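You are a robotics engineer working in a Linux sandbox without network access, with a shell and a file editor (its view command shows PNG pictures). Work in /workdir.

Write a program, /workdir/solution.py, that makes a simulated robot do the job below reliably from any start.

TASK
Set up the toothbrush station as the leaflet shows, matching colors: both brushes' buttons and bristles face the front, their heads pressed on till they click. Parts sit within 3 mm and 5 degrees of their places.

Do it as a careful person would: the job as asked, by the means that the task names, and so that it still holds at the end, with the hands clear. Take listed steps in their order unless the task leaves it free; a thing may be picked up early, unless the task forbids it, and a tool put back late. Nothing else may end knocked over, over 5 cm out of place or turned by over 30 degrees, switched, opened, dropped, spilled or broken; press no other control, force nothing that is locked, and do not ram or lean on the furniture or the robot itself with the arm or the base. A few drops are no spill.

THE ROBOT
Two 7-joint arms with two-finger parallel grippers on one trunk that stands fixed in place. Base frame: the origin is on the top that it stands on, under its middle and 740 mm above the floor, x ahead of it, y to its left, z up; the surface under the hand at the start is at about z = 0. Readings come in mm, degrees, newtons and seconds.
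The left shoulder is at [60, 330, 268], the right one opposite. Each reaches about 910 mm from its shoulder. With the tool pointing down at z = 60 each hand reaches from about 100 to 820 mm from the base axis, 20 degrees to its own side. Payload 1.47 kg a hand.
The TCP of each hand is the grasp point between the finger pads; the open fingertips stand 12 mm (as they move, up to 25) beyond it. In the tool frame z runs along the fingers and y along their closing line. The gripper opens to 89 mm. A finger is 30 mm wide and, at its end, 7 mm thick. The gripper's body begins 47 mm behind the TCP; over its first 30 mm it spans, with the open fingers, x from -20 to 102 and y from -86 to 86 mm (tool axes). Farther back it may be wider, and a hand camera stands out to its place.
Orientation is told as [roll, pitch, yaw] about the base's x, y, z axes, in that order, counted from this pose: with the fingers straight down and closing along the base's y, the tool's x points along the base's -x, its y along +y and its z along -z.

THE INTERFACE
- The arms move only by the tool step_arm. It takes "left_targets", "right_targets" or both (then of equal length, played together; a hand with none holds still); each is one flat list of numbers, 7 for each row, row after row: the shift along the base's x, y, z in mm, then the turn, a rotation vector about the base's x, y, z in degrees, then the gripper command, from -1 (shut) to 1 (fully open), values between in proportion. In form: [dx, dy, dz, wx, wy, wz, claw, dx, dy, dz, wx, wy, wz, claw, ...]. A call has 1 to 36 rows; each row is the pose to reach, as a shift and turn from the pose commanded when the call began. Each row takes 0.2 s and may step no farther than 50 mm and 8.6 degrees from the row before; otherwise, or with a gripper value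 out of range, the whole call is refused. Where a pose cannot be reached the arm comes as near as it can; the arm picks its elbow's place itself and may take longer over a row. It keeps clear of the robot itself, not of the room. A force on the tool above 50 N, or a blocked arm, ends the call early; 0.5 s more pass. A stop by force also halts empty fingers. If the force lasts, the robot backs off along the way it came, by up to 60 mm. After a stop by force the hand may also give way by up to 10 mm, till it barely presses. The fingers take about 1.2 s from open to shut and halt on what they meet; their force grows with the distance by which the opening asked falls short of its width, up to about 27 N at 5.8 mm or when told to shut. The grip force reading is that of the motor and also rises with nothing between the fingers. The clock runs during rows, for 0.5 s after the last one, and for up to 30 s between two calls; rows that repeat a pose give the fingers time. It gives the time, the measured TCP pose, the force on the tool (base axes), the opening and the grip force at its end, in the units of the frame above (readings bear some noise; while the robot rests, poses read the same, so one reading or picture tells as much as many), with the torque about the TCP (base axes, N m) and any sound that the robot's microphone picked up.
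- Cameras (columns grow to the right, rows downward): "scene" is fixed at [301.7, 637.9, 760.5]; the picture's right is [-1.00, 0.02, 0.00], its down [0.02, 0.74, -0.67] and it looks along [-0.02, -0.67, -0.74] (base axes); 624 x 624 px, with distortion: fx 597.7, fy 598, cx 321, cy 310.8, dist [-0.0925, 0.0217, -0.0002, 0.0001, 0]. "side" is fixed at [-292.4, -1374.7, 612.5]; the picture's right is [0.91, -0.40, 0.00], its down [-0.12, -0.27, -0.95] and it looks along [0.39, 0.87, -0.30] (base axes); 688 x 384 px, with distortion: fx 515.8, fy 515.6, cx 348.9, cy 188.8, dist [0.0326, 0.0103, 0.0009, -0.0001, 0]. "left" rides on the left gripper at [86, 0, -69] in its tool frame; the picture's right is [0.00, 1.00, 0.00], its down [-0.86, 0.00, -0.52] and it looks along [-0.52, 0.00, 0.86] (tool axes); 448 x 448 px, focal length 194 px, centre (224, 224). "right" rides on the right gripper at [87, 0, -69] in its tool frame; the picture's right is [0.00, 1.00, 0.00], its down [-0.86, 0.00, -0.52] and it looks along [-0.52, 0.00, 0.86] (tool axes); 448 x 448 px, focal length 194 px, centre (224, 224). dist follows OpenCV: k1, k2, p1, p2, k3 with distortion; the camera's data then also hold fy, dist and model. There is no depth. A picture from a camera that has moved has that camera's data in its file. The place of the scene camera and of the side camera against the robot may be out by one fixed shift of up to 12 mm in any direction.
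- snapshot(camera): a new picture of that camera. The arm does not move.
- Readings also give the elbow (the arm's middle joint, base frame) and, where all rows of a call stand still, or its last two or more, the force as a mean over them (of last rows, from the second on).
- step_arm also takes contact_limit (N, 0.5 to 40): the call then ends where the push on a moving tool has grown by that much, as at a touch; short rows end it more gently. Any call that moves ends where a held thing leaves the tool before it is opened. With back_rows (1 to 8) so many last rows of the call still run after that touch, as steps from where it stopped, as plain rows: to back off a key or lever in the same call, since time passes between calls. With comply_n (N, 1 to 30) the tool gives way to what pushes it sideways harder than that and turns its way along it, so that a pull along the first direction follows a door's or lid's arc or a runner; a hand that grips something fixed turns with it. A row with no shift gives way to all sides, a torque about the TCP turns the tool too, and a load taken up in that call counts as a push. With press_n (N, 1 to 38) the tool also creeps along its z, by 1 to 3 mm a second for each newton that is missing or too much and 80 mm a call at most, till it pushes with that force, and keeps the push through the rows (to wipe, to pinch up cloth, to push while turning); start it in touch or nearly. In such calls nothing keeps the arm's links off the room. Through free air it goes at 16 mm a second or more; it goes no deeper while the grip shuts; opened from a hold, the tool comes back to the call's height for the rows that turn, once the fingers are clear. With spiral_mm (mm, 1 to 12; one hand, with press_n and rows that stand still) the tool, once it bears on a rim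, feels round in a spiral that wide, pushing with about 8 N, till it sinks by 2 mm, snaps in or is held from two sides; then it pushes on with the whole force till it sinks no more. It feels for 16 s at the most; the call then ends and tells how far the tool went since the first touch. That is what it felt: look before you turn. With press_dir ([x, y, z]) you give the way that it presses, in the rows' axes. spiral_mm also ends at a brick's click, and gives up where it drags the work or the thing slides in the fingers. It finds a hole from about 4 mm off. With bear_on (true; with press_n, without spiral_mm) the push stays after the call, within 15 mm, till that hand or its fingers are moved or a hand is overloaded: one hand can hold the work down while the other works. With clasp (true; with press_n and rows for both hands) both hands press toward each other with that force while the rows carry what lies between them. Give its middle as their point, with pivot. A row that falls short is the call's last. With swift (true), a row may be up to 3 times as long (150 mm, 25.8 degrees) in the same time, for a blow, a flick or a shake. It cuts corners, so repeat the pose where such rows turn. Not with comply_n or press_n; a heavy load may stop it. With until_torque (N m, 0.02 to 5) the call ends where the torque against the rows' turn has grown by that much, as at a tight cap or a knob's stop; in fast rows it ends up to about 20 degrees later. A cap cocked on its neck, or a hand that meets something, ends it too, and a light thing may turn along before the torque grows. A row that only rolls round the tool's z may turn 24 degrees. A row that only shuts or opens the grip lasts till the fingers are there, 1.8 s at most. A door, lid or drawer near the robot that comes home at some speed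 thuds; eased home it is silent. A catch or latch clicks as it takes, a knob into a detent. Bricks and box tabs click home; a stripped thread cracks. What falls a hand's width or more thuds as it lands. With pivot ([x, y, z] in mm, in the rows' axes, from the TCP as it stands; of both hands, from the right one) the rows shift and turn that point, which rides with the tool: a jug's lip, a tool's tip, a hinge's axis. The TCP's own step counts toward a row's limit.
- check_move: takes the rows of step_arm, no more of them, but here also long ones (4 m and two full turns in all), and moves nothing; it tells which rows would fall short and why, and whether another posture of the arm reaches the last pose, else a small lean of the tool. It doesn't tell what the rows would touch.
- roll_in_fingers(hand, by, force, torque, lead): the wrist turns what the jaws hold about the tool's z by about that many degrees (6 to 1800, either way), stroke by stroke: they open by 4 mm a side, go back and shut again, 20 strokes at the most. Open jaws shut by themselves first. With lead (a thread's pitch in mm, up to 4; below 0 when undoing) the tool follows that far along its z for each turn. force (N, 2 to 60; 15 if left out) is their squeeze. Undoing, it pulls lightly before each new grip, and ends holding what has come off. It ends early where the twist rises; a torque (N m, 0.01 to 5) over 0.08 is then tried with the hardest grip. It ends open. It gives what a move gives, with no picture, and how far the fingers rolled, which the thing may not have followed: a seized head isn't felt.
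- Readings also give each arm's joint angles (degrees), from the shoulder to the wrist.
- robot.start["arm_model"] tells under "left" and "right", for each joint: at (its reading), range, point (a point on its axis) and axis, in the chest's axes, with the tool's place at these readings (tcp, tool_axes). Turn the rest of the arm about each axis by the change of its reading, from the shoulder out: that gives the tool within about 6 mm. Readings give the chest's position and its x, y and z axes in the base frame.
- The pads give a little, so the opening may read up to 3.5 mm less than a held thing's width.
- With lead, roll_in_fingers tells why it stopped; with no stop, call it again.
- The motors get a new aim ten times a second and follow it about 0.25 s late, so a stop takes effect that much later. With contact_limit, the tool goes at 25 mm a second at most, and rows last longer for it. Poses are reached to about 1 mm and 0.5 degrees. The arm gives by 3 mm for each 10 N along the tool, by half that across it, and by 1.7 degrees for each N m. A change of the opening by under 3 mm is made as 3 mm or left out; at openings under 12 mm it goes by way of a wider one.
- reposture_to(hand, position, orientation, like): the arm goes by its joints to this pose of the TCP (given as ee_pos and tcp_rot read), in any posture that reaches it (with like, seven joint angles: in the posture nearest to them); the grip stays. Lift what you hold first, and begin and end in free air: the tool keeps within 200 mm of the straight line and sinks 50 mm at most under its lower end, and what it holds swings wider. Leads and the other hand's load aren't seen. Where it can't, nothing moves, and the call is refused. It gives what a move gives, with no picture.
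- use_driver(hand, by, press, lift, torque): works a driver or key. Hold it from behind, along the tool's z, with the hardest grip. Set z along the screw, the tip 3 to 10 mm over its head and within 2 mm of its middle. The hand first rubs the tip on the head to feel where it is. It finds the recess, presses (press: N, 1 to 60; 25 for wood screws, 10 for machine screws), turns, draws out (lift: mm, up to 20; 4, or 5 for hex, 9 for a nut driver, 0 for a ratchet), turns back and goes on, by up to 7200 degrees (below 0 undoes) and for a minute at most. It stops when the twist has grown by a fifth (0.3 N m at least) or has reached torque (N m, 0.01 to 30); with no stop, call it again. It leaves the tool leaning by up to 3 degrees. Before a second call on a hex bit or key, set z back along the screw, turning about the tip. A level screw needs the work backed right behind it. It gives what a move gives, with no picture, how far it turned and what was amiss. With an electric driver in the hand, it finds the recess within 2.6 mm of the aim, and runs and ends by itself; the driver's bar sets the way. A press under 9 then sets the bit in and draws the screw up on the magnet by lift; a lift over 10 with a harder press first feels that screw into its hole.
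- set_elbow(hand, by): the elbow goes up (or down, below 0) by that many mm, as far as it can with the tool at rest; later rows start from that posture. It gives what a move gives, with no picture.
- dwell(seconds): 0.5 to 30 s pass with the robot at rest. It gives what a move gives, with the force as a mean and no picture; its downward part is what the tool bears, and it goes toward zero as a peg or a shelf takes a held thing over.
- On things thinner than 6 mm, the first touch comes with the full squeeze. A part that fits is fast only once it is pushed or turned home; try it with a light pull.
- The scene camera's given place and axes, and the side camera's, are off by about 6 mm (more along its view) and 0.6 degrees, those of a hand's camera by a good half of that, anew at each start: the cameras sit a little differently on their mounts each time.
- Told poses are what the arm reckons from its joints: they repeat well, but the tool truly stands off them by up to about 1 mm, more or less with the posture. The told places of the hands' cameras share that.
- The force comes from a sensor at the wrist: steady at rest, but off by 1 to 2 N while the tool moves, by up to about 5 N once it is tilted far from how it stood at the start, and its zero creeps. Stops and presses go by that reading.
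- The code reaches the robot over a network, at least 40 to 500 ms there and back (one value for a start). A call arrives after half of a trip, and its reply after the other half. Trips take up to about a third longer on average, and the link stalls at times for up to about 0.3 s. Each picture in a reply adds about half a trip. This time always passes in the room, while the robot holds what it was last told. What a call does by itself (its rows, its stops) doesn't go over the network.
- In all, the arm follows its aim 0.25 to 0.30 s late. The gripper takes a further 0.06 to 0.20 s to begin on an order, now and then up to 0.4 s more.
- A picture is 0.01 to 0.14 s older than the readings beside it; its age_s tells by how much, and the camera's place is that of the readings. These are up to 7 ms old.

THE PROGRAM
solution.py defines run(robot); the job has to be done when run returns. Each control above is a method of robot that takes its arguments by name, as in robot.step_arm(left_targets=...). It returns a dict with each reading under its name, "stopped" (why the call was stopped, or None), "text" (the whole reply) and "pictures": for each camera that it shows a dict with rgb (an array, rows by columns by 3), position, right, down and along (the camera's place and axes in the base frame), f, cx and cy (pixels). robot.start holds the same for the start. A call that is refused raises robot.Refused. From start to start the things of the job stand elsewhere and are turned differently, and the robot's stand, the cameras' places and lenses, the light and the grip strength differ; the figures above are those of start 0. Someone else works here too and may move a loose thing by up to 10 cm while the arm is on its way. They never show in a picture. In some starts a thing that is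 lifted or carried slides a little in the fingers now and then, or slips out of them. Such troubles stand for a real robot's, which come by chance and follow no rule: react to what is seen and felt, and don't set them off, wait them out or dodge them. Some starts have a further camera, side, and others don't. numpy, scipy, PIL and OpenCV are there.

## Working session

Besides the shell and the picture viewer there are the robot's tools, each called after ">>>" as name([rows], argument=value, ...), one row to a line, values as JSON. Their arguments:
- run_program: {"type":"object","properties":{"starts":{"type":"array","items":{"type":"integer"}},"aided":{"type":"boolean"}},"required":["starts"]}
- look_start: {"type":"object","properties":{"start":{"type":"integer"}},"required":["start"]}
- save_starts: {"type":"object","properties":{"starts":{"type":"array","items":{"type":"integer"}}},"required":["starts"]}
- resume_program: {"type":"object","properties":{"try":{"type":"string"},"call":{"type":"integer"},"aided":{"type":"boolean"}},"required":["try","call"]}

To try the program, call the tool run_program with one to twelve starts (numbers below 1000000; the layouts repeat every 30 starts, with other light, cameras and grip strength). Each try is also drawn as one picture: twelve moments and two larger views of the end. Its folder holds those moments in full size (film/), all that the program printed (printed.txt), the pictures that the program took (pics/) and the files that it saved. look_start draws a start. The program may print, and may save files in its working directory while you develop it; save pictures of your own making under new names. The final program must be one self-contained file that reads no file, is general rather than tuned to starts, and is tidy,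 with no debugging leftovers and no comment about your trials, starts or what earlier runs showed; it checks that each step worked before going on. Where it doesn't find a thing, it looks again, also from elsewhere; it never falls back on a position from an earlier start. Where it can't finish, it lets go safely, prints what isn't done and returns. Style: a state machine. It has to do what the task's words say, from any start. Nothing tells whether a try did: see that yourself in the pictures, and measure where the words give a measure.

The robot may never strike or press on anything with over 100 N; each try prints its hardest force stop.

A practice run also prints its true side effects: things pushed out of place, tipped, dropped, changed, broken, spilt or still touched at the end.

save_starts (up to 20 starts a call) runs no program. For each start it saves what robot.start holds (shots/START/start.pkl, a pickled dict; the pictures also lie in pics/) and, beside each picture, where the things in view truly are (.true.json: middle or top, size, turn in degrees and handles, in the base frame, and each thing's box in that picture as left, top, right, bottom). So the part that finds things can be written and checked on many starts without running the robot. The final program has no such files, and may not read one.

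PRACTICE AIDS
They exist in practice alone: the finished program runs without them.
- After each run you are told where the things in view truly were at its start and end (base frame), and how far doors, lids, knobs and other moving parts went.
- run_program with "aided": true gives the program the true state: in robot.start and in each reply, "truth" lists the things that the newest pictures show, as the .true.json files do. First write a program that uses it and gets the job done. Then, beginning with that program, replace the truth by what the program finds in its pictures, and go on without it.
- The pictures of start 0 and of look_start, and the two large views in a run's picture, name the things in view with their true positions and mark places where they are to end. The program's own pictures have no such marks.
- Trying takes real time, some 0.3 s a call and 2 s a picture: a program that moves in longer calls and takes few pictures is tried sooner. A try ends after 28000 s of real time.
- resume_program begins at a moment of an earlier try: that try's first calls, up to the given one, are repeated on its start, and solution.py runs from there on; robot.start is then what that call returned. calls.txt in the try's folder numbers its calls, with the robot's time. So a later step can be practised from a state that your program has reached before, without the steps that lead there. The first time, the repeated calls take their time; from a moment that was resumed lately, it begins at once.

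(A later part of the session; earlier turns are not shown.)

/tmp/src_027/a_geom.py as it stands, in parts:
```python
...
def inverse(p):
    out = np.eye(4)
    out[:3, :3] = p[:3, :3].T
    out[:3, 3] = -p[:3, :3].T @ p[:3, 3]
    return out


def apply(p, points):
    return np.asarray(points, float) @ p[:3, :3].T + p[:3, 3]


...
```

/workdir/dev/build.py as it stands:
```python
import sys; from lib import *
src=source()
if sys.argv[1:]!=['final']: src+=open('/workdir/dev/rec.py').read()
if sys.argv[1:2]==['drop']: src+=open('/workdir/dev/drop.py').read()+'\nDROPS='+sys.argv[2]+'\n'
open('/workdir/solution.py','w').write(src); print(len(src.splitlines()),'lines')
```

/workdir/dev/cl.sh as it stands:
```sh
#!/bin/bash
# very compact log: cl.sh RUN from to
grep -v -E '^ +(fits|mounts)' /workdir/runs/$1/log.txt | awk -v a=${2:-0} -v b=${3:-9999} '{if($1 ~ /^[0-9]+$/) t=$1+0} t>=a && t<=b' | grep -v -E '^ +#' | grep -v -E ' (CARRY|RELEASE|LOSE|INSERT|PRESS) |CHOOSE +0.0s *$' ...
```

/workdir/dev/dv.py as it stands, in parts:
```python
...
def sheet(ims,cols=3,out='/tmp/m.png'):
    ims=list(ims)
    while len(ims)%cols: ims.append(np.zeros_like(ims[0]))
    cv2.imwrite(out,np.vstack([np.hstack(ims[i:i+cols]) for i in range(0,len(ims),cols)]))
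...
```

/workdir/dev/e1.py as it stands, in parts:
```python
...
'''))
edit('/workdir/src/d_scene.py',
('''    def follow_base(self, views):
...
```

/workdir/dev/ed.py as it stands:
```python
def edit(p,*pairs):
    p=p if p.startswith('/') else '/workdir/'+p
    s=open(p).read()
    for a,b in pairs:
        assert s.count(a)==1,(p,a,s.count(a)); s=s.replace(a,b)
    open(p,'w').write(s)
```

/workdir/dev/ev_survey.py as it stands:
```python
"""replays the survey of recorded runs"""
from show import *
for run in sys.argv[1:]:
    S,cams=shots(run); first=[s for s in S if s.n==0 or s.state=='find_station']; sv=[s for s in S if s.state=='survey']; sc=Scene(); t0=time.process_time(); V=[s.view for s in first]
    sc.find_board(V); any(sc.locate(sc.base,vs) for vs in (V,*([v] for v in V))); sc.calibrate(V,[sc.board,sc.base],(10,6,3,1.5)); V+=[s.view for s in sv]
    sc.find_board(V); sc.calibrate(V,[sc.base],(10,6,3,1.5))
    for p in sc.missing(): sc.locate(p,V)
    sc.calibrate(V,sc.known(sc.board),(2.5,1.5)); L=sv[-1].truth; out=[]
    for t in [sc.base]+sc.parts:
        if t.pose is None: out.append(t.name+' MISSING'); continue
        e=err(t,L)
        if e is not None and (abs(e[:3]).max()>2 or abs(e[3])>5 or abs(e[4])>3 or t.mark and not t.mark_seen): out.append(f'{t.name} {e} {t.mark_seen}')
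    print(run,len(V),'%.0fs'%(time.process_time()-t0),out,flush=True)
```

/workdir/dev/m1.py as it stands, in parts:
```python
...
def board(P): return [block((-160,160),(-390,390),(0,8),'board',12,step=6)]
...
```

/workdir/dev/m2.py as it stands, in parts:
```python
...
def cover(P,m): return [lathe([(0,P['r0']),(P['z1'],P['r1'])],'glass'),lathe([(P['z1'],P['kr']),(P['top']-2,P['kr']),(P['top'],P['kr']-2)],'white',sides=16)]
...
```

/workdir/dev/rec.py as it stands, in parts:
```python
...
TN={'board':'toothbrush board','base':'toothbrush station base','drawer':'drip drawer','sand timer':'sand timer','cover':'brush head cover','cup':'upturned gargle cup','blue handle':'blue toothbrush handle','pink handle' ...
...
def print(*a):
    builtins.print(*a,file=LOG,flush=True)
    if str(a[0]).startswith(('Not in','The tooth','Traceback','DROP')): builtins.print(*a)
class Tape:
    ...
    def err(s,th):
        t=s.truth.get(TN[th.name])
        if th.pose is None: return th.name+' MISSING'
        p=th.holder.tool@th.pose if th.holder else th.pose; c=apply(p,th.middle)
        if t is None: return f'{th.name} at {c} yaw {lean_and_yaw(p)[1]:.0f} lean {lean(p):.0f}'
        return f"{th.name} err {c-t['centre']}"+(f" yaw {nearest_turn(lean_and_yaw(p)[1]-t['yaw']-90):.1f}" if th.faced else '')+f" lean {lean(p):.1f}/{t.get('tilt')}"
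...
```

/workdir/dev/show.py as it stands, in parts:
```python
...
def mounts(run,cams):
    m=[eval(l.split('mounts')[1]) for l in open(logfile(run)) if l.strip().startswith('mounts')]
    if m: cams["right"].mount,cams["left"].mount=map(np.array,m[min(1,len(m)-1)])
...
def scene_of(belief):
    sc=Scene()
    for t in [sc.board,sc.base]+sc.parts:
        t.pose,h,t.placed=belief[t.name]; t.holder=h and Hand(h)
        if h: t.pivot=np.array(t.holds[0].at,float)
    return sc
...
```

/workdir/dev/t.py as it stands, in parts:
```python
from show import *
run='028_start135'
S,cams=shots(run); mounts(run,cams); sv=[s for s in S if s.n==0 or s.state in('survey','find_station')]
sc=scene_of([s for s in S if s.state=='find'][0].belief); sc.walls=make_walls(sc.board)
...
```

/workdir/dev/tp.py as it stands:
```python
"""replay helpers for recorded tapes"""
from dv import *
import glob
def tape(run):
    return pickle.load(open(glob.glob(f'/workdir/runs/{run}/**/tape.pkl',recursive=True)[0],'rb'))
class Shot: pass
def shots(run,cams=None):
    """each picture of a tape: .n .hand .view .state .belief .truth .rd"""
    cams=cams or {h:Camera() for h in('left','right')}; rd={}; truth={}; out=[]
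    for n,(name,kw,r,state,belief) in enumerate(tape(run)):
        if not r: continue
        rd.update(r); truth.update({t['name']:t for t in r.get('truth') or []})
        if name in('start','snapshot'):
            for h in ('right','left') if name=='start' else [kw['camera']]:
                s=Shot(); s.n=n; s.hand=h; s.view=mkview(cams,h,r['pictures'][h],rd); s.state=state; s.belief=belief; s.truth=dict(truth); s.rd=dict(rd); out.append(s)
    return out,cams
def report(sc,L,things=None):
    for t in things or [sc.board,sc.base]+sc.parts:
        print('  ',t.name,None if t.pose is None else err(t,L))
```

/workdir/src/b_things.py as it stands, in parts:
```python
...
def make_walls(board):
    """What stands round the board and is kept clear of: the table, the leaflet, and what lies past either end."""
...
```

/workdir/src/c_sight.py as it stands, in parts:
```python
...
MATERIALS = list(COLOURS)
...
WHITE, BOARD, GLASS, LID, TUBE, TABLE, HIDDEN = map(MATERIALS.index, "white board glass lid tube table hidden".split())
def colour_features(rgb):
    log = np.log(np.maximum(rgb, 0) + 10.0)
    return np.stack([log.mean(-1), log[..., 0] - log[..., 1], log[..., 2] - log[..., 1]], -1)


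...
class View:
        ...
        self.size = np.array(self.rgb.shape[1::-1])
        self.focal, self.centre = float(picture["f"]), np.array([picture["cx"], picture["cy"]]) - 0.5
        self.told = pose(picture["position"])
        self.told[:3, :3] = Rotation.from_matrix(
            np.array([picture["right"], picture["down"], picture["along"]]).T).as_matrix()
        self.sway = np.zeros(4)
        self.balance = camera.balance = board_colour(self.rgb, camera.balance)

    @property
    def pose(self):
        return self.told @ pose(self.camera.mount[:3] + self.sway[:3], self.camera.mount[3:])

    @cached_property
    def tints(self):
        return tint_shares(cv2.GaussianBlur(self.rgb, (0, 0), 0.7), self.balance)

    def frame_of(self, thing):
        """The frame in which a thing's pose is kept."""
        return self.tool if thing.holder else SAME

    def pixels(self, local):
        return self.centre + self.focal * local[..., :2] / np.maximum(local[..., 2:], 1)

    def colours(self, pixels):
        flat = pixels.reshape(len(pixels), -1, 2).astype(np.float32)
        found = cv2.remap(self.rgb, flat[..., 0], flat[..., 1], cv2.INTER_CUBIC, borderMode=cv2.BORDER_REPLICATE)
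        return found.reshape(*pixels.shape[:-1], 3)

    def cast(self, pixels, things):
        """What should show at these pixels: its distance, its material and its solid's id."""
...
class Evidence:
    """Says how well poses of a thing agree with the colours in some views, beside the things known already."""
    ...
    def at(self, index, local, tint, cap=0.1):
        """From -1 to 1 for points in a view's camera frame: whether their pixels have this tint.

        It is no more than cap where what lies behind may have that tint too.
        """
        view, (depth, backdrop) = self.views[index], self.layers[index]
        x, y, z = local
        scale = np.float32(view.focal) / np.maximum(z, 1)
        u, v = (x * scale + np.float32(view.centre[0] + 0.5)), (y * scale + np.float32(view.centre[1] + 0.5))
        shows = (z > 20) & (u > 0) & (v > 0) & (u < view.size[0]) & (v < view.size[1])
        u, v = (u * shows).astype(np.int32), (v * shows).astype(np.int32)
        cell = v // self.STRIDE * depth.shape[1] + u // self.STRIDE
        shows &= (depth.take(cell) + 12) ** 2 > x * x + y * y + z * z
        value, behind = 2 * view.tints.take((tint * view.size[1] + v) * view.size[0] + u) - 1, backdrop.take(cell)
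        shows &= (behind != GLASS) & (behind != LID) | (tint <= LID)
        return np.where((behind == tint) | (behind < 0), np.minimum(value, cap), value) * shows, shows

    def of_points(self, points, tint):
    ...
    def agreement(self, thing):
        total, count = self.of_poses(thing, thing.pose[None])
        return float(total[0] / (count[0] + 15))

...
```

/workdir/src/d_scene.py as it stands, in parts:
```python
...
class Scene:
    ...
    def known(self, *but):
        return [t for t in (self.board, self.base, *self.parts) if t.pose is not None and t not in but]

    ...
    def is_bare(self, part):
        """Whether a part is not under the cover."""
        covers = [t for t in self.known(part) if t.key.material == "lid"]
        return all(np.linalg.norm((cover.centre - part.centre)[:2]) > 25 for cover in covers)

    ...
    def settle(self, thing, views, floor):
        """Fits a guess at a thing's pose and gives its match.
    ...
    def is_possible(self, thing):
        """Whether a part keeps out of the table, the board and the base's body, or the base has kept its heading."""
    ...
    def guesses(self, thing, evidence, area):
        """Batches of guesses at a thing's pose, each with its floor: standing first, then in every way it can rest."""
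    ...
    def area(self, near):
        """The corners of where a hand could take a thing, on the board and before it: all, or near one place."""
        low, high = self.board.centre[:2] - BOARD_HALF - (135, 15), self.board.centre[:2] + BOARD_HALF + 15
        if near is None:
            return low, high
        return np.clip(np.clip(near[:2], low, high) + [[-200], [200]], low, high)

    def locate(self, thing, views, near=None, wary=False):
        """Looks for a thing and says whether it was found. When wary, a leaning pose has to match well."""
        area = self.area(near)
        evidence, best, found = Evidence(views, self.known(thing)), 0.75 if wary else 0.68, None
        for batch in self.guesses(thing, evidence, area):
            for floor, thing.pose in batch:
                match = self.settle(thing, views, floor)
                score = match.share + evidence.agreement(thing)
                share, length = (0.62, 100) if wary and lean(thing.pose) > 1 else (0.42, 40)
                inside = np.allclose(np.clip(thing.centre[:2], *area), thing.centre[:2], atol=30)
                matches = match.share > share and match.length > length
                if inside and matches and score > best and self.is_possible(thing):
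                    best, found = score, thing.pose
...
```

View /tmp/m.png

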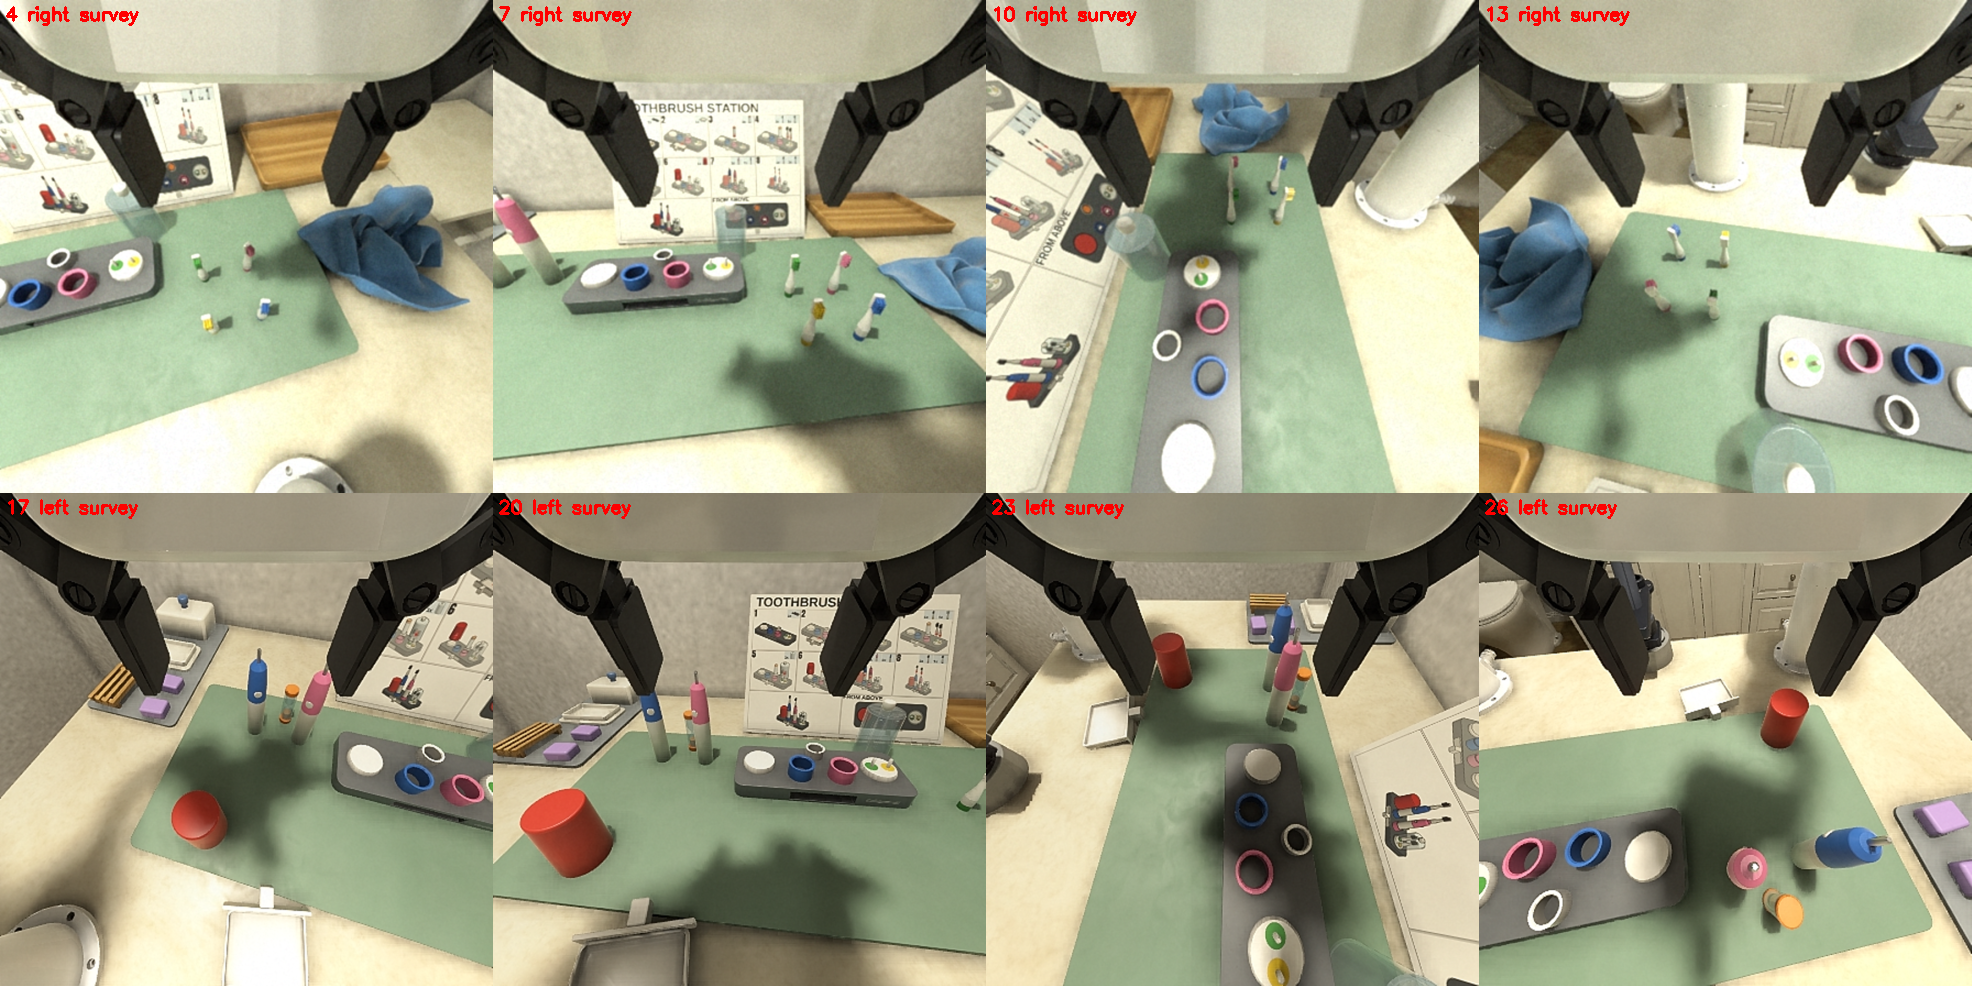

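```bash
cd /workdir/dev; export OMP_NUM_THREADS=1; cat > t2.py <<'EOF'
from show import *
run='028_start135'
S,cams=shots(run); mounts(run,cams); sv=[s for s in S if s.n in (0,5,9,17,26,39,43,52)]
sc=scene_of([s for s in S if s.state=='find'][0].belief); cover=sc.parts[4]; cover.pose=pose((461.6,-260.9,8.5)); ims=[]
for s in sv:
    v=s.view; u=v.pixels(apply(inverse(v.pose),cover.centre)); 
    if not (0<u[0]<448 and 0<u[1]<448): continue
    pad=lambda a: cv2.copyMakeBorder(a,60,60,60,60,cv2.BORDER_CONSTANT)
    x,y=u.astype(int); cut=lambda a: cv2.resize(pad(a)[y:y+120,x:x+120],None,fx=2,fy=2,interpolation=cv2.INTER_CUBIC)
    ims.append(np.vstack([cut(v.rgb[...,::-1].astype(np.uint8)),cut(np.repeat((v.tints[GLASS].clip(0,1)*255).astype(np.uint8)[...,None],3,2))]))
    pts=apply(cover.pose,[(0,0,z) for z in (10,40,70,95)]+[(0,20,95),(0,-20,95),(20,0,95),(-20,0,95)])
    f=colour_features(v.colours(v.pixels(apply(inverse(v.pose),pts))))[:,1:]-v.balance
    print(s.n,s.hand,np.round(f,2).tolist(), [MATERIALS[m] for m in v.cast(v.pixels(apply(inverse(v.pose),pts)),sc.known(cover))[1]])
sheet(ims,len(ims))
EOF
python t2.py
```

```text
0 right [[-0.0, 0.029999999329447746], [0.10000000149011612, 0.09000000357627869], [0.07000000029802322, 0.10999999940395355], [0.1599999964237213, 0.09000000357627869], [0.07000000029802322, 0.10000000149011612], [0.10000000149011612, 0.09000000357627869], [0.05000000074505806, 0.10000000149011612], [0.09000000357627869, 0.09000000357627869]] ['board', 'table', 'table', 'table', 'table', 'table', 'table', 'table']
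0 left [[0.0, 0.05000000074505806], [0.07000000029802322, 0.10000000149011612], [0.07999999821186066, 0.12999999523162842], [0.14000000059604645, 0.05000000074505806], [0.09000000357627869, 0.11999999731779099], [0.15000000596046448, 0.10999999940395355], [0.10000000149011612, 0.10999999940395355], [0.10000000149011612, 0.11999999731779099]] ['board', 'table', 'table', 'table', 'table', 'table', 'table', 'table']
5 right [[0.09000000357627869, 0.05000000074505806], [0.05000000074505806, 0.09000000357627869], [0.05000000074505806, 0.10999999940395355], [0.14000000059604645, 0.05999999865889549], [0.07999999821186066, 0.10999999940395355], [0.07000000029802322, 0.10999999940395355], [0.17000000178813934, 0.10000000149011612], [0.07000000029802322, 0.10000000149011612]] ['table', 'table', 'table', 'table', 'table', 'table', 'table', 'table']
9 right [[0.11999999731779099, 0.05000000074505806], [0.07000000029802322, 0.10000000149011612], [0.10000000149011612, 0.09000000357627869], [0.14000000059604645, 0.05999999865889549], [0.12999999523162842, 0.10000000149011612], [0.1899999976158142, 0.03999999910593033], [0.18000000715255737, 0.07000000029802322], [0.12999999523162842, 0.07999999821186066]] ['table', 'table', 'table', 'table', 'table', 'table', 'table', 'table']
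17 right [[-0.009999999776482582, 0.03999999910593033], [0.10999999940395355, 0.07999999821186066], [0.07000000029802322, 0.10999999940395355], [0.17000000178813934, 0.10000000149011612], [0.07000000029802322, 0.11999999731779099], [0.12999999523162842, 0.07000000029802322], [0.1599999964237213, 0.10000000149011612], [0.07000000029802322, 0.10999999940395355]] ['board', 'table', 'table', 'table', 'table', 'table', 'table', 'board']
26 left [[0.11999999731779099, 0.05000000074505806], [0.10999999940395355, 0.07000000029802322], [0.14000000059604645, 0.019999999552965164], [0.14000000059604645, 0.03999999910593033], [0.14000000059604645, 0.10000000149011612], [0.1899999976158142, 0.07000000029802322], [0.23000000417232513, 0.03999999910593033], [0.14000000059604645, 0.07000000029802322]] ['table', 'table', 'table', 'table', 'table', 'table', 'table', 'table']
39 right [[0.10000000149011612, 0.05999999865889549], [0.05000000074505806, 0.10000000149011612], [0.05999999865889549, 0.11999999731779099], [0.14000000059604645, 0.07000000029802322], [0.07999999821186066, 0.10000000149011612], [0.09000000357627869, 0.11999999731779099], [0.17000000178813934, 0.10000000149011612], [0.05999999865889549, 0.10999999940395355]] ['table', 'table', 'table', 'table', 'table', 'table', 'table', 'table']
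43 right [[0.10999999940395355, 0.05000000074505806], [0.1599999964237213, 0.10000000149011612], [0.10999999940395355, 0.03999999910593033], [0.1899999976158142, 0.09000000357627869], [0.11999999731779099, 0.05000000074505806], [0.10999999940395355, 0.14000000059604645], [0.1599999964237213, 0.03999999910593033], [0.17000000178813934, 0.07000000029802322]] ['hidden', 'hidden', 'hidden', 'hidden', 'hidden', 'hidden', 'table', 'hidden']
```

View /tmp/m.png

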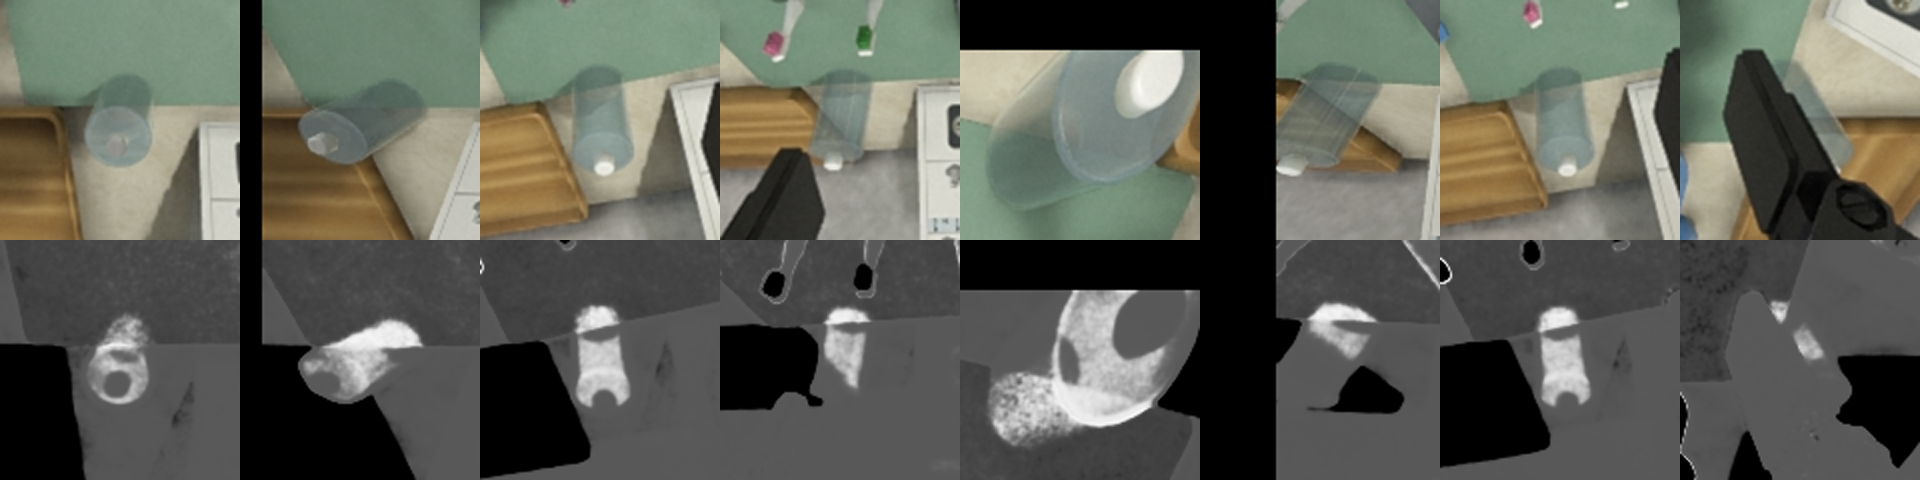

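```bash
cd /workdir/dev; export OMP_NUM_THREADS=1; ls -d ../runs/*/tape.pkl | wc -l; cat > ev_marg.py <<'EOF'
"""true and false scores of each part in recorded surveys"""
from show import *
only=os.environ.get('PARTS')
for run in sys.argv[1:]:
    try:
        S,cams=shots(run); mounts(run,cams); sv=[s for s in S if s.n==0 or s.state in('survey','find_station')]
        nxt=[s for s in S if s.n>sv[-1].n][0]; sc=scene_of(nxt.belief); sc.walls=make_walls(sc.board); L=sv[-1].truth
    except Exception as e: print(run,'skip',repr(e)); continue
    if not L: continue
    V=[s.view for s in sv]; out=[]; kept={p:p.pose for p in sc.parts}
    order=sorted(sc.parts,key=lambda p:-p.key.radius)
    for i,p in enumerate(order):
        if only and p.name not in only.split(','): continue
        for j,q in enumerate(order): q.pose=kept[q] if j<i else None
        ev=Evidence(V,sc.known(p)); T=(0,0,0); F=(0,0,0,0)
        if TN[p.name] not in L: continue
        for k,b in enumerate(sc.guesses(p,ev,sc.area(None))):
            for fl,g in b:
                p.pose=g; m=sc.settle(p,V,fl); a=ev.agreement(p); e=err(p,L); good=abs(e[:3]).max()<5 and abs(e[4])<10
                if good: T=max(T,(m.share+a,m.share,a))
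                elif m.share>0.42 and m.length>40 and sc.is_possible(p): F=max(F,(m.share+a,m.share,a,np.linalg.norm(e[:3])))
            if T[0]>0.9 and not only: break
        out.append(f'{p.name} T %.2f=%.2f%+.2f'%T+(' F %.2f=%.2f%+.2f@%.0f'%F if F[0] else ''))
    print(run,' | '.join(out),flush=True)
EOF
R=($(ls -d ../runs/02[0-9]*/tape.pkl ../runs/01[5-9]*/tape.pkl | cut -d/ -f3)); echo ${#R[@]}; h=$((${#R[@]}/2)); (PARTS=cover python ev_marg.py ${R[@]:0:$h} > /tmp/a1 2>&1 &  PARTS=cover python ev_marg.py ${R[@]:$h} > /tmp/a2 2>&1; wait); cat /tmp/a1 /tmp/a2 | sort -k4
```

```text
39
39
028_start135 cover T 0.64=0.63+0.01
027_start114 cover T 0.82=0.68+0.14
027_start74 cover T 0.85=0.61+0.23
026_start61 cover T 0.86=0.61+0.25
024_start72 cover T 0.87=0.66+0.22
027_start113 cover T 0.88=0.63+0.25
026_start68 cover T 0.88=0.64+0.24
026_start74 cover T 0.89=0.55+0.33 F 0.78=0.50+0.28@11
019_start48 cover T 0.89=0.66+0.23
028_start120 cover T 0.91=0.64+0.27
027_start108 cover T 0.91=0.66+0.25
028_start124 cover T 0.92=0.68+0.25
027_start100 cover T 0.94=0.69+0.25
025_start47 cover T 0.96=0.63+0.33
025_start33 cover T 0.96=0.63+0.34
019_start51 cover T 0.98=0.66+0.32
027_start96 cover T 0.99=0.63+0.36
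028_start131 cover T 0.99=0.67+0.31
015_start0 cover T 0.99=0.70+0.29
016_start0 cover T 1.00=0.71+0.29
017_start0 cover T 1.01=0.71+0.30
024_start78 cover T 1.01=0.71+0.30
019_start37 cover T 1.01=0.73+0.28
024_start67 cover T 1.02=0.73+0.29
028_start133 cover T 1.03=0.66+0.37
028_start129 cover T 1.03=0.69+0.34
027_start112 cover T 1.04=0.65+0.39
017_start9 cover T 1.04=0.67+0.37
025_start39 cover T 1.04=0.68+0.36
025_start43 cover T 1.07=0.72+0.35
028_start136 cover T 1.08=0.69+0.39
019_start32 cover T 1.09=0.66+0.42
024_start62 cover T 1.09=0.70+0.39
028_start123 cover T 1.09=0.71+0.38
026_start65 cover T 1.13=0.70+0.43
027_start110 cover T 1.17=0.72+0.45
015_start9 skip IndexError('list index out of range')
016_start9 skip IndexError('list index out of range')
018_start0 skip TypeError("'NoneType' object is not subscriptable")
```

```bash
cd /workdir/dev; export OMP_NUM_THREADS=1; cat > p.py <<'EOF'
from ed import edit
edit('src/c_sight.py',
('''        It is no more than cap where what lies behind may have that tint too.
''','''        It is no more than cap where what lies behind may have that tint too. Glass has its tint only over the board.
'''),
('''        shows &= (behind != GLASS) & (behind != LID) | (tint <= LID)
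''','''        shows &= (behind != GLASS) & (behind != LID) | (tint <= LID)
        value = np.where(((tint == GLASS) | (tint == LID)) & (behind != BOARD), np.maximum(value, -0.3), value)
'''))
edit('src/b_things.py',
('''    @property
    def centre(self):
''','''    @property
    def see_through(self):
        return self.key.material == "lid"

    @property
    def centre(self):
'''))
edit('src/d_scene.py',
('''        covers = [t for t in self.known(part) if t.key.material == "lid"]
''','''        covers = [t for t in self.known(part) if t.see_through]
'''),
('''        area = self.area(near)
        evidence, best, found = Evidence(views, self.known(thing)), 0.75 if wary else 0.68, None
''','''        area, evidence = self.area(near), Evidence(views, self.known(thing))
        best, found = (0.75 if wary else 0.68) - 0.2 * thing.see_through, None
'''))
EOF
python p.py; R=($(ls -d ../runs/02[4-9]*/tape.pkl ../runs/019*/tape.pkl | cut -d/ -f3)); echo ${#R[@]}; h=$((${#R[@]}/2)); (python ev_marg.py ${R[@]:0:$h} > /tmp/a1 2>&1 &  python ev_marg.py ${R[@]:$h} > /tmp/a2 2>&1; wait); cat /tmp/a1 /tmp/a2 | python -c "
import sys,re,collections
T=collections.defaultdict(list);F=collections.defaultdict(list)
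for l in sys.stdin:
    run,rest=l.strip().split(' ',1)
    for x in rest.split(' | '):
        m=re.match(r'(.*) T (\S+)(?: F (\S+))?',x)
        if not m: print(l); continue
        T[m[1]].append((m[2],run[1:3]+'_'+run[9:]))
        if m[3]: F[m[1]].append((m[3],run[1:3]+'_'+run[9:]))
for k in T: print(k,'T',sorted(T[k])[:4],'\n     F',sorted(F[k])[::-1][:4])
"
```

```text
32
cup T [('1.43=0.64+0.79', '19_48'), ('1.43=0.65+0.78', '27_108'), ('1.44=0.71+0.73', '24_78'), ('1.54=0.97+0.57', '25_33')] 
     F []
drawer T [('0.90=0.78+0.12', '26_68'), ('0.96=0.74+0.22', '28_136'), ('0.97=0.80+0.17', '27_112'), ('1.08=0.88+0.20', '26_74')] 
     F [('1.04=0.63+0.40@20', '19_48'), ('1.00=0.61+0.39@20', '24_78'), ('0.95=0.58+0.37@20', '27_108'), ('0.91=0.58+0.33@19', '27_114')]
pink handle T [('1.01=0.85+0.16', '27_113'), ('1.08=0.85+0.23', '25_33'), ('1.08=0.85+0.23', '27_112'), ('1.08=0.88+0.19', '28_124')] 
     F []
blue handle T [('1.03=0.89+0.14', '26_65'), ('1.05=0.83+0.22', '27_112'), ('1.07=0.83+0.23', '27_113'), ('1.08=0.88+0.20', '19_32')] 
     F []
cover T [('0.65=0.63+0.02', '28_135'), ('0.84=0.68+0.15', '27_114'), ('0.88=0.61+0.27', '27_74'), ('0.88=0.66+0.22', '24_72')] 
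     F [('0.78=0.50+0.28@11', '26_74')]
sand timer T [('1.04=0.80+0.24', '27_113'), ('1.15=0.85+0.30', '27_96'), ('1.27=0.78+0.49', '27_112'), ('1.30=0.83+0.47', '19_37')] 
     F []
yellow head T [('0.00=0.00+0.00', '26_74'), ('1.06=0.85+0.20', '25_33'), ('1.10=0.86+0.24', '25_39'), ('1.12=0.84+0.28', '27_112')] 
     F []
green head T [('1.16=0.88+0.27', '25_33'), ('1.20=0.93+0.27', '25_43'), ('1.23=0.95+0.28', '24_62'), ('1.26=0.92+0.34', '26_68')] 
     F []
blue head T [('0.00=0.00+0.00', '26_74'), ('1.22=0.92+0.30', '25_33'), ('1.22=0.92+0.30', '25_43'), ('1.22=0.93+0.30', '26_68')] 
     F []
pink head T [('0.00=0.00+0.00', '26_74'), ('1.25=0.86+0.39', '25_47'), ('1.28=0.88+0.40', '28_124'), ('1.30=0.90+0.40', '26_61')] 
     F []
```

```bash
cd /workdir/dev; export OMP_NUM_THREADS=1; python ev_survey.py 026_start74 028_start135 & grep -v -E '^ +(mounts)' ../runs/028_start133/log.txt | awk '{if($1 ~ /^[0-9]+$/) t=$1+0} t>=295 && t<=342' | cut -c1-250; bash cl.sh 028_start136 50 100 200; bash cl.sh 028_start123 295 375 200; wait
```

```text
  295  1100 APPROACH  0.3s blue head err [-0.4  0.  -0.9] yaw -0.2 lean 0.3/0 | base err [-0.1 -0.  -0.6] yaw -0.1 lean 0.3/0
        fits blue head:0.94/152 blue head:0.94/152 blue head:0.94/152 blue head:0.94/151 base:0.00/0 base:0.00/0 blue head:0.94/202 blue head:0.94/202 blue head:0.94/202 blue head:0.94/202
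      #163 r rows 8 lim 6 at [273.2, -197.7, 89.8] [-0.3, -0.3, -110.3] miss [ 0.5  0.4 -0.5] F [0.1, -0.2, 0.1] gap 31.5 elb 529 J7 -59  
      #164 r rows 1 lim None at [273.6, -197.8, 90.0] [0.0, -0.3, -110.3] miss [ 0.9  0.3 -0.3] F [1.7, -0.9, -0.1] gap 14.5 elb 529 J7 -59  
  300  1104 GRASP     0.0s blue head err [ 0.5 -0.3 -1.7] yaw -0.2 lean 0.2/0 | base err [-0.1 -0.  -0.6] yaw -0.1 lean 0.3/0
      #165 r rows 25 lim None at [376.2, 101.6, 306.5] [-0.4, -0.3, -90.0] miss [0.1 0.3 0.1] F [-0.3, -0.3, 0.3] gap 14.5 elb 535 J7 -25  
  306  1114 CARRY     0.2s 
      #166 picture right 
  306  1115 ALIGN     0.3s blue head err [-0.3  1.  -1.6] yaw 0.4 lean 0.4/0 | base err [-0.1 -0.  -0.6] yaw -0.1 lean 0.3/0 | in hand [ 0.5 -0.4 -0.1] [ 0.   0.4 -0.4]
        fits base:0.88/416 base:0.88/414 blue head:0.84/137 blue head:0.74/139 blue head:0.74/147
      #167 r rows 14 lim 6 at [376.8, 101.6, 271.6] [-0.4, -0.3, -90.5] miss [ 0.2  0.8 13.7] F [0.1, 0.0, -1.3] gap 14.5 elb 534 J7 -24 stopped in row 13 (right hand): the force on the tool changed by as much as was asked; the 
  309  1123 INSERT    0.0s blue head err [ 0.3  1.  -1.5] yaw -0.1 lean 0.4/1 | base err [-0.1 -0.  -0.6] yaw -0.1 lean 0.3/0 | out 8.7
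      #168 r rows 4 lim 16 at [377.5, 102.9, 264.7] [0.0, -0.1, -90.5] miss [0.9 2.2 9.1] F [-0.7, -1.4, 13.3] gap 14.5 elb 534 J7 -24  
      #169 r rows 3 lim 24 at [377.8, 104.6, 261.0] [0.4, 0.2, -90.5] miss [ 1.3  3.9 16.8] F [-1.2, -2.4, 25.4] gap 14.5 elb 534 J7 -23  snap
  312  1130 PRESS     0.0s blue head err [-0.1  1.4 -2.1] yaw -0.1 lean 0.7/0 | base err [-0.1 -0.  -0.6] yaw -0.1 lean 0.3/0 | out -1.9
      #170 r rows 2 lim None at [377.7, 104.7, 261.3] [0.5, 0.3, -90.5] miss [-0.1  0.1  0.3] F [-0.1, -0.8, 0.7] gap 14.5 elb 534 J7 -24  
      #171 r rows 1 lim None at [377.8, 104.6, 261.6] [0.5, 0.3, -90.5] miss [0.  0.  0.6] F [0.2, -0.2, 0.0] gap 27.9 elb 534 J7 -24  
      #172 r rows 5 lim None at [377.3, 104.1, 334.1] [0.5, 0.3, -90.5] miss [ 0.  -0.2  0.9] F [0.0, -0.3, -0.1] gap 27.9 elb 536 J7 -25  
  317  1137 RELEASE   0.0s 
      #173 picture right 
  317  1139 VERIFY    0.3s blue head err [-0.6  1.6 -0.1] yaw 0.1 lean 0.9/1 | base err [-0.1 -0.  -0.6] yaw -0.1 lean 0.3/0 | off [0.1 3.2 1.1 0.2] placed False
        fits blue head:0.41/123 blue head:0.92/133 blue head:0.92/134 blue head:0.92/133 base:0.81/370 base:0.80/366
      #174 r rows 18 lim None at [330.1, -469.7, 380.3] [-0.2, 0.1, -50.1] miss [0.1 0.3 0.3] F [0.1, 0.1, -0.1] gap 27.9 elb 542 J7 -151  
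  322  1145 CHOOSE    0.2s blue head left hold z68 pick [ -0.6  -0.7  90.1 126.4 390.1] place [ -0.1   0.3  89.9 125.7 397.4] open 30 rel 28 SEAT
      #176 l rows 14 lim None at [370.8, 101.2, 337.2] [-0.8, 0.4, 90.0] miss [-0.  -0.6 -0.9] F [-0.1, 0.5, 0.4] gap 29.6 elb 562 J7 -56  
      #177 picture left 
      #178 l rows 3 lim None at [370.4, 99.0, 292.7] [-0.9, 0.4, 92.2] miss [-0.2 -0.  -0.5] F [-0.2, 0.5, 0.4] gap 29.6 elb 562 J7 -54  
      #179 picture left 
  328  1153 APPROACH  0.4s blue head err [-1.  -0.1 -0.2] yaw 2.1 lean 0.9/1 | base err [-0.1 -0.  -0.6] yaw -0.1 lean 0.3/0
        fits blue head:0.84/150 blue head:0.84/146 blue head:0.86/146 blue head:0.86/146 base:0.88/410 base:0.88/417 blue head:0.88/187 blue head:0.87/191 blue head:0.87/189 blue head:0.88/186
      #180 l rows 8 lim 6 at [371.2, 98.8, 263.2] [-0.8, 0.4, 92.2] miss [ 0.1 -0.1  0.2] F [0.0, 0.2, 0.2] gap 29.6 elb 563 J7 -54  
      #181 l rows 1 lim None at [371.3, 98.7, 263.4] [-0.9, 0.4, 92.2] miss [ 0.2 -0.2  0.4] F [-0.1, 0.3, 0.3] gap 14.1 elb 563 J7 -54  
  332  1159 GRASP     0.0s blue head err [ 0.2 -1.2  0. ] yaw -0.9 lean 1.0/1 | base err [-0.1 -0.  -0.6] yaw -0.1 lean 0.3/0
      #182 l rows 4 lim 6 at [376.6, 100.3, 263.3] [0.4, 0.3, 90.1] miss [ 0.4 -0.7  5.1] F [-0.3, 0.1, 0.6] gap 14.1 elb 564 J7 -56 stopped in row 4 (left hand): the force on the tool changed by as much as was asked; the c 
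  334  1164 INSERT    0.0s blue head err [ 0.5 -0.7 -0.1] yaw 0.0 lean 0.4/1 | base err [-0.1 -0.  -0.6] yaw -0.1 lean 0.3/0 | out 0.1
  334  1164 PRESS     0.0s blue head err [ 0.5 -0.7 -0.1] yaw 0.0 lean 0.4/1 | base err [-0.1 -0.  -0.6] yaw -0.1 lean 0.3/0 | out 0.1
      #183 l rows 1 lim None at [376.6, 100.3, 263.2] [0.4, 0.3, 90.1] miss [ 0.4 -0.7 -0.1] F [-0.1, 0.6, 0.1] gap 27.9 elb 564 J7 -56  
      #184 l rows 5 lim None at [376.4, 101.6, 335.2] [0.4, 0.3, 90.1] miss [-0.4  0.5 -0.1] F [-0.3, 0.4, 0.2] gap 27.9 elb 563 J7 -56  
  337  1169 RELEASE   0.0s 
      #185 picture left 
  337  1170 VERIFY    0.3s blue head err [-0.5 -1.  -0.2] yaw 0.0 lean 1.2/0 | base err [-0.1 -0.  -0.6] yaw -0.1 lean 0.3/0 | off [-0.   0.8  1.2  0.1] placed True
        fits blue head:0.93/136 blue head:0.92/136 blue head:0.92/137 blue head:0.92/137 base:0.92/419 base:0.92/420
      #186 l rows 14 lim None at [330.4, 470.2, 379.8] [-0.3, -0.1, 49.9] miss [ 0.4  0.2 -0.2] F [-0.4, 0.5, 0.2] gap 27.9 elb 517 J7 -134  
  341  1176 CHOOSE    0.3s pink head right hold z68 pick [ -0.1   0.1 -65.8  89.4 254.2] place [ -0.1   0.3 -90.1 139.5 478.6] open 30 rel 28 SEAT
      #188 r rows 14 lim None at [353.5, -202.1, 165.2] [-0.1, 0.0, -65.7] miss [ 0.   0.1 -0.1] F [0.0, -0.1, 0.2] gap 30.9 elb 550 J7 -102  
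      #189 picture right 
      #190 r rows 3 lim None at [352.6, -201.3, 120.3] [-0.6, 0.1, -65.9] miss [-0.1  0.  -0.2] F [-0.1, -0.7, 0.5] gap 30.9 elb 558 J7 -101  
      #191 picture right 
54 CHOOSE drawer right hold z10 pick [ 0.7 -5.7 -5.4 90.8 379.6] place [ -0.1 0.4 0.1 54.7 231. ] ASIDE
63 APPROACH drawer err [-0. -0.4 -0.8] yaw -0.5 lean 5.9/6 
66 GRASP drawer err [-0. -0.3 -0.7] yaw -0.5 lean 5.9/6 
70 RECOVER 
 FORGET drawer
83 FIND 
83 CHOOSE drawer right hold z10 pick [ -0. 0.2 -181.5 246.7 265.2] place [ -0.2 0.4 -180. 234.8 231.8] ASIDE
90 APPROACH drawer err [ 0.1 0.3 -0.5] yaw 0.5 lean 0.3/0 
94 GRASP drawer err [ 0.1 -0.2 -0.7] yaw 0.5 lean 0.3/0 
96 ALIGN drawer err [-0.8 0.3 -0.4] yaw 0.5 lean 0.4/1 | in hand [-0.4 -0.2 -0.6] [0.1 0.3 0.2]
298 APPROACH blue handle err [-0.6 0.3 -1.6] yaw -0.1 lean 0.1/0 
304 GRASP blue handle err [-0.2 -0.1 -1.4] yaw -0.1 lean 0.1/0 
307 RECOVER 
 FORGET blue handle
324 FIND 
324 CHOOSE blue handle left hold z128 pick [ -0. 0.1 52.3 58.7 325.7] place [ -0.1 0.2 30. 71.1 381.4] SEAT
333 APPROACH blue handle err [-1. 0.4 -0.8] yaw -0.6 lean 0.1/0 
340 GRASP blue handle err [-0.8 -0. -0.8] yaw -0.6 lean 0.1/0 
345 ALIGN blue handle err [-0.7 0.4 -0.8] yaw 0.5 lean 0.4/0 | in hand [-0.2 -0.2 0.2] [ 0.2 0.1 -1.7]
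353 VERIFY blue handle err [-1.1 0.3 -0.9] yaw 0.8 lean 0.5/0 | off [-0. 1.1 0.3 0.2] placed True
358 CHOOSE blue head right hold z68 pick [ -0.1 0.1 -111. 132. 167.5] place [ -0.1 0.2 -90. 140.3 483.5] SEAT
365 APPROACH blue head err [-0.5 -0.2 -2.5] yaw -1.0 lean 0.3/0 
369 GRASP blue head err [ 0.8 -0.4 -2.3] yaw -1.0 lean 0.3/0 
026_start74 6 11s ['yellow head MISSING', 'green head [ 0.5 -0.  -0.4 -5.9  0.1] True', 'cover [1.7 4.3 3.1 0.  2.3] False', 'blue head MISSING', 'pink head MISSING']
028_start135 10 13s []
```

```bash
cd /workdir; awk 'length>120{print FILENAME": "FNR": "length}' src/*.py; python dev/build.py; rm -rf /tmp/src_029; cp -r src /tmp/src_029
```

```text
2154 lines
```

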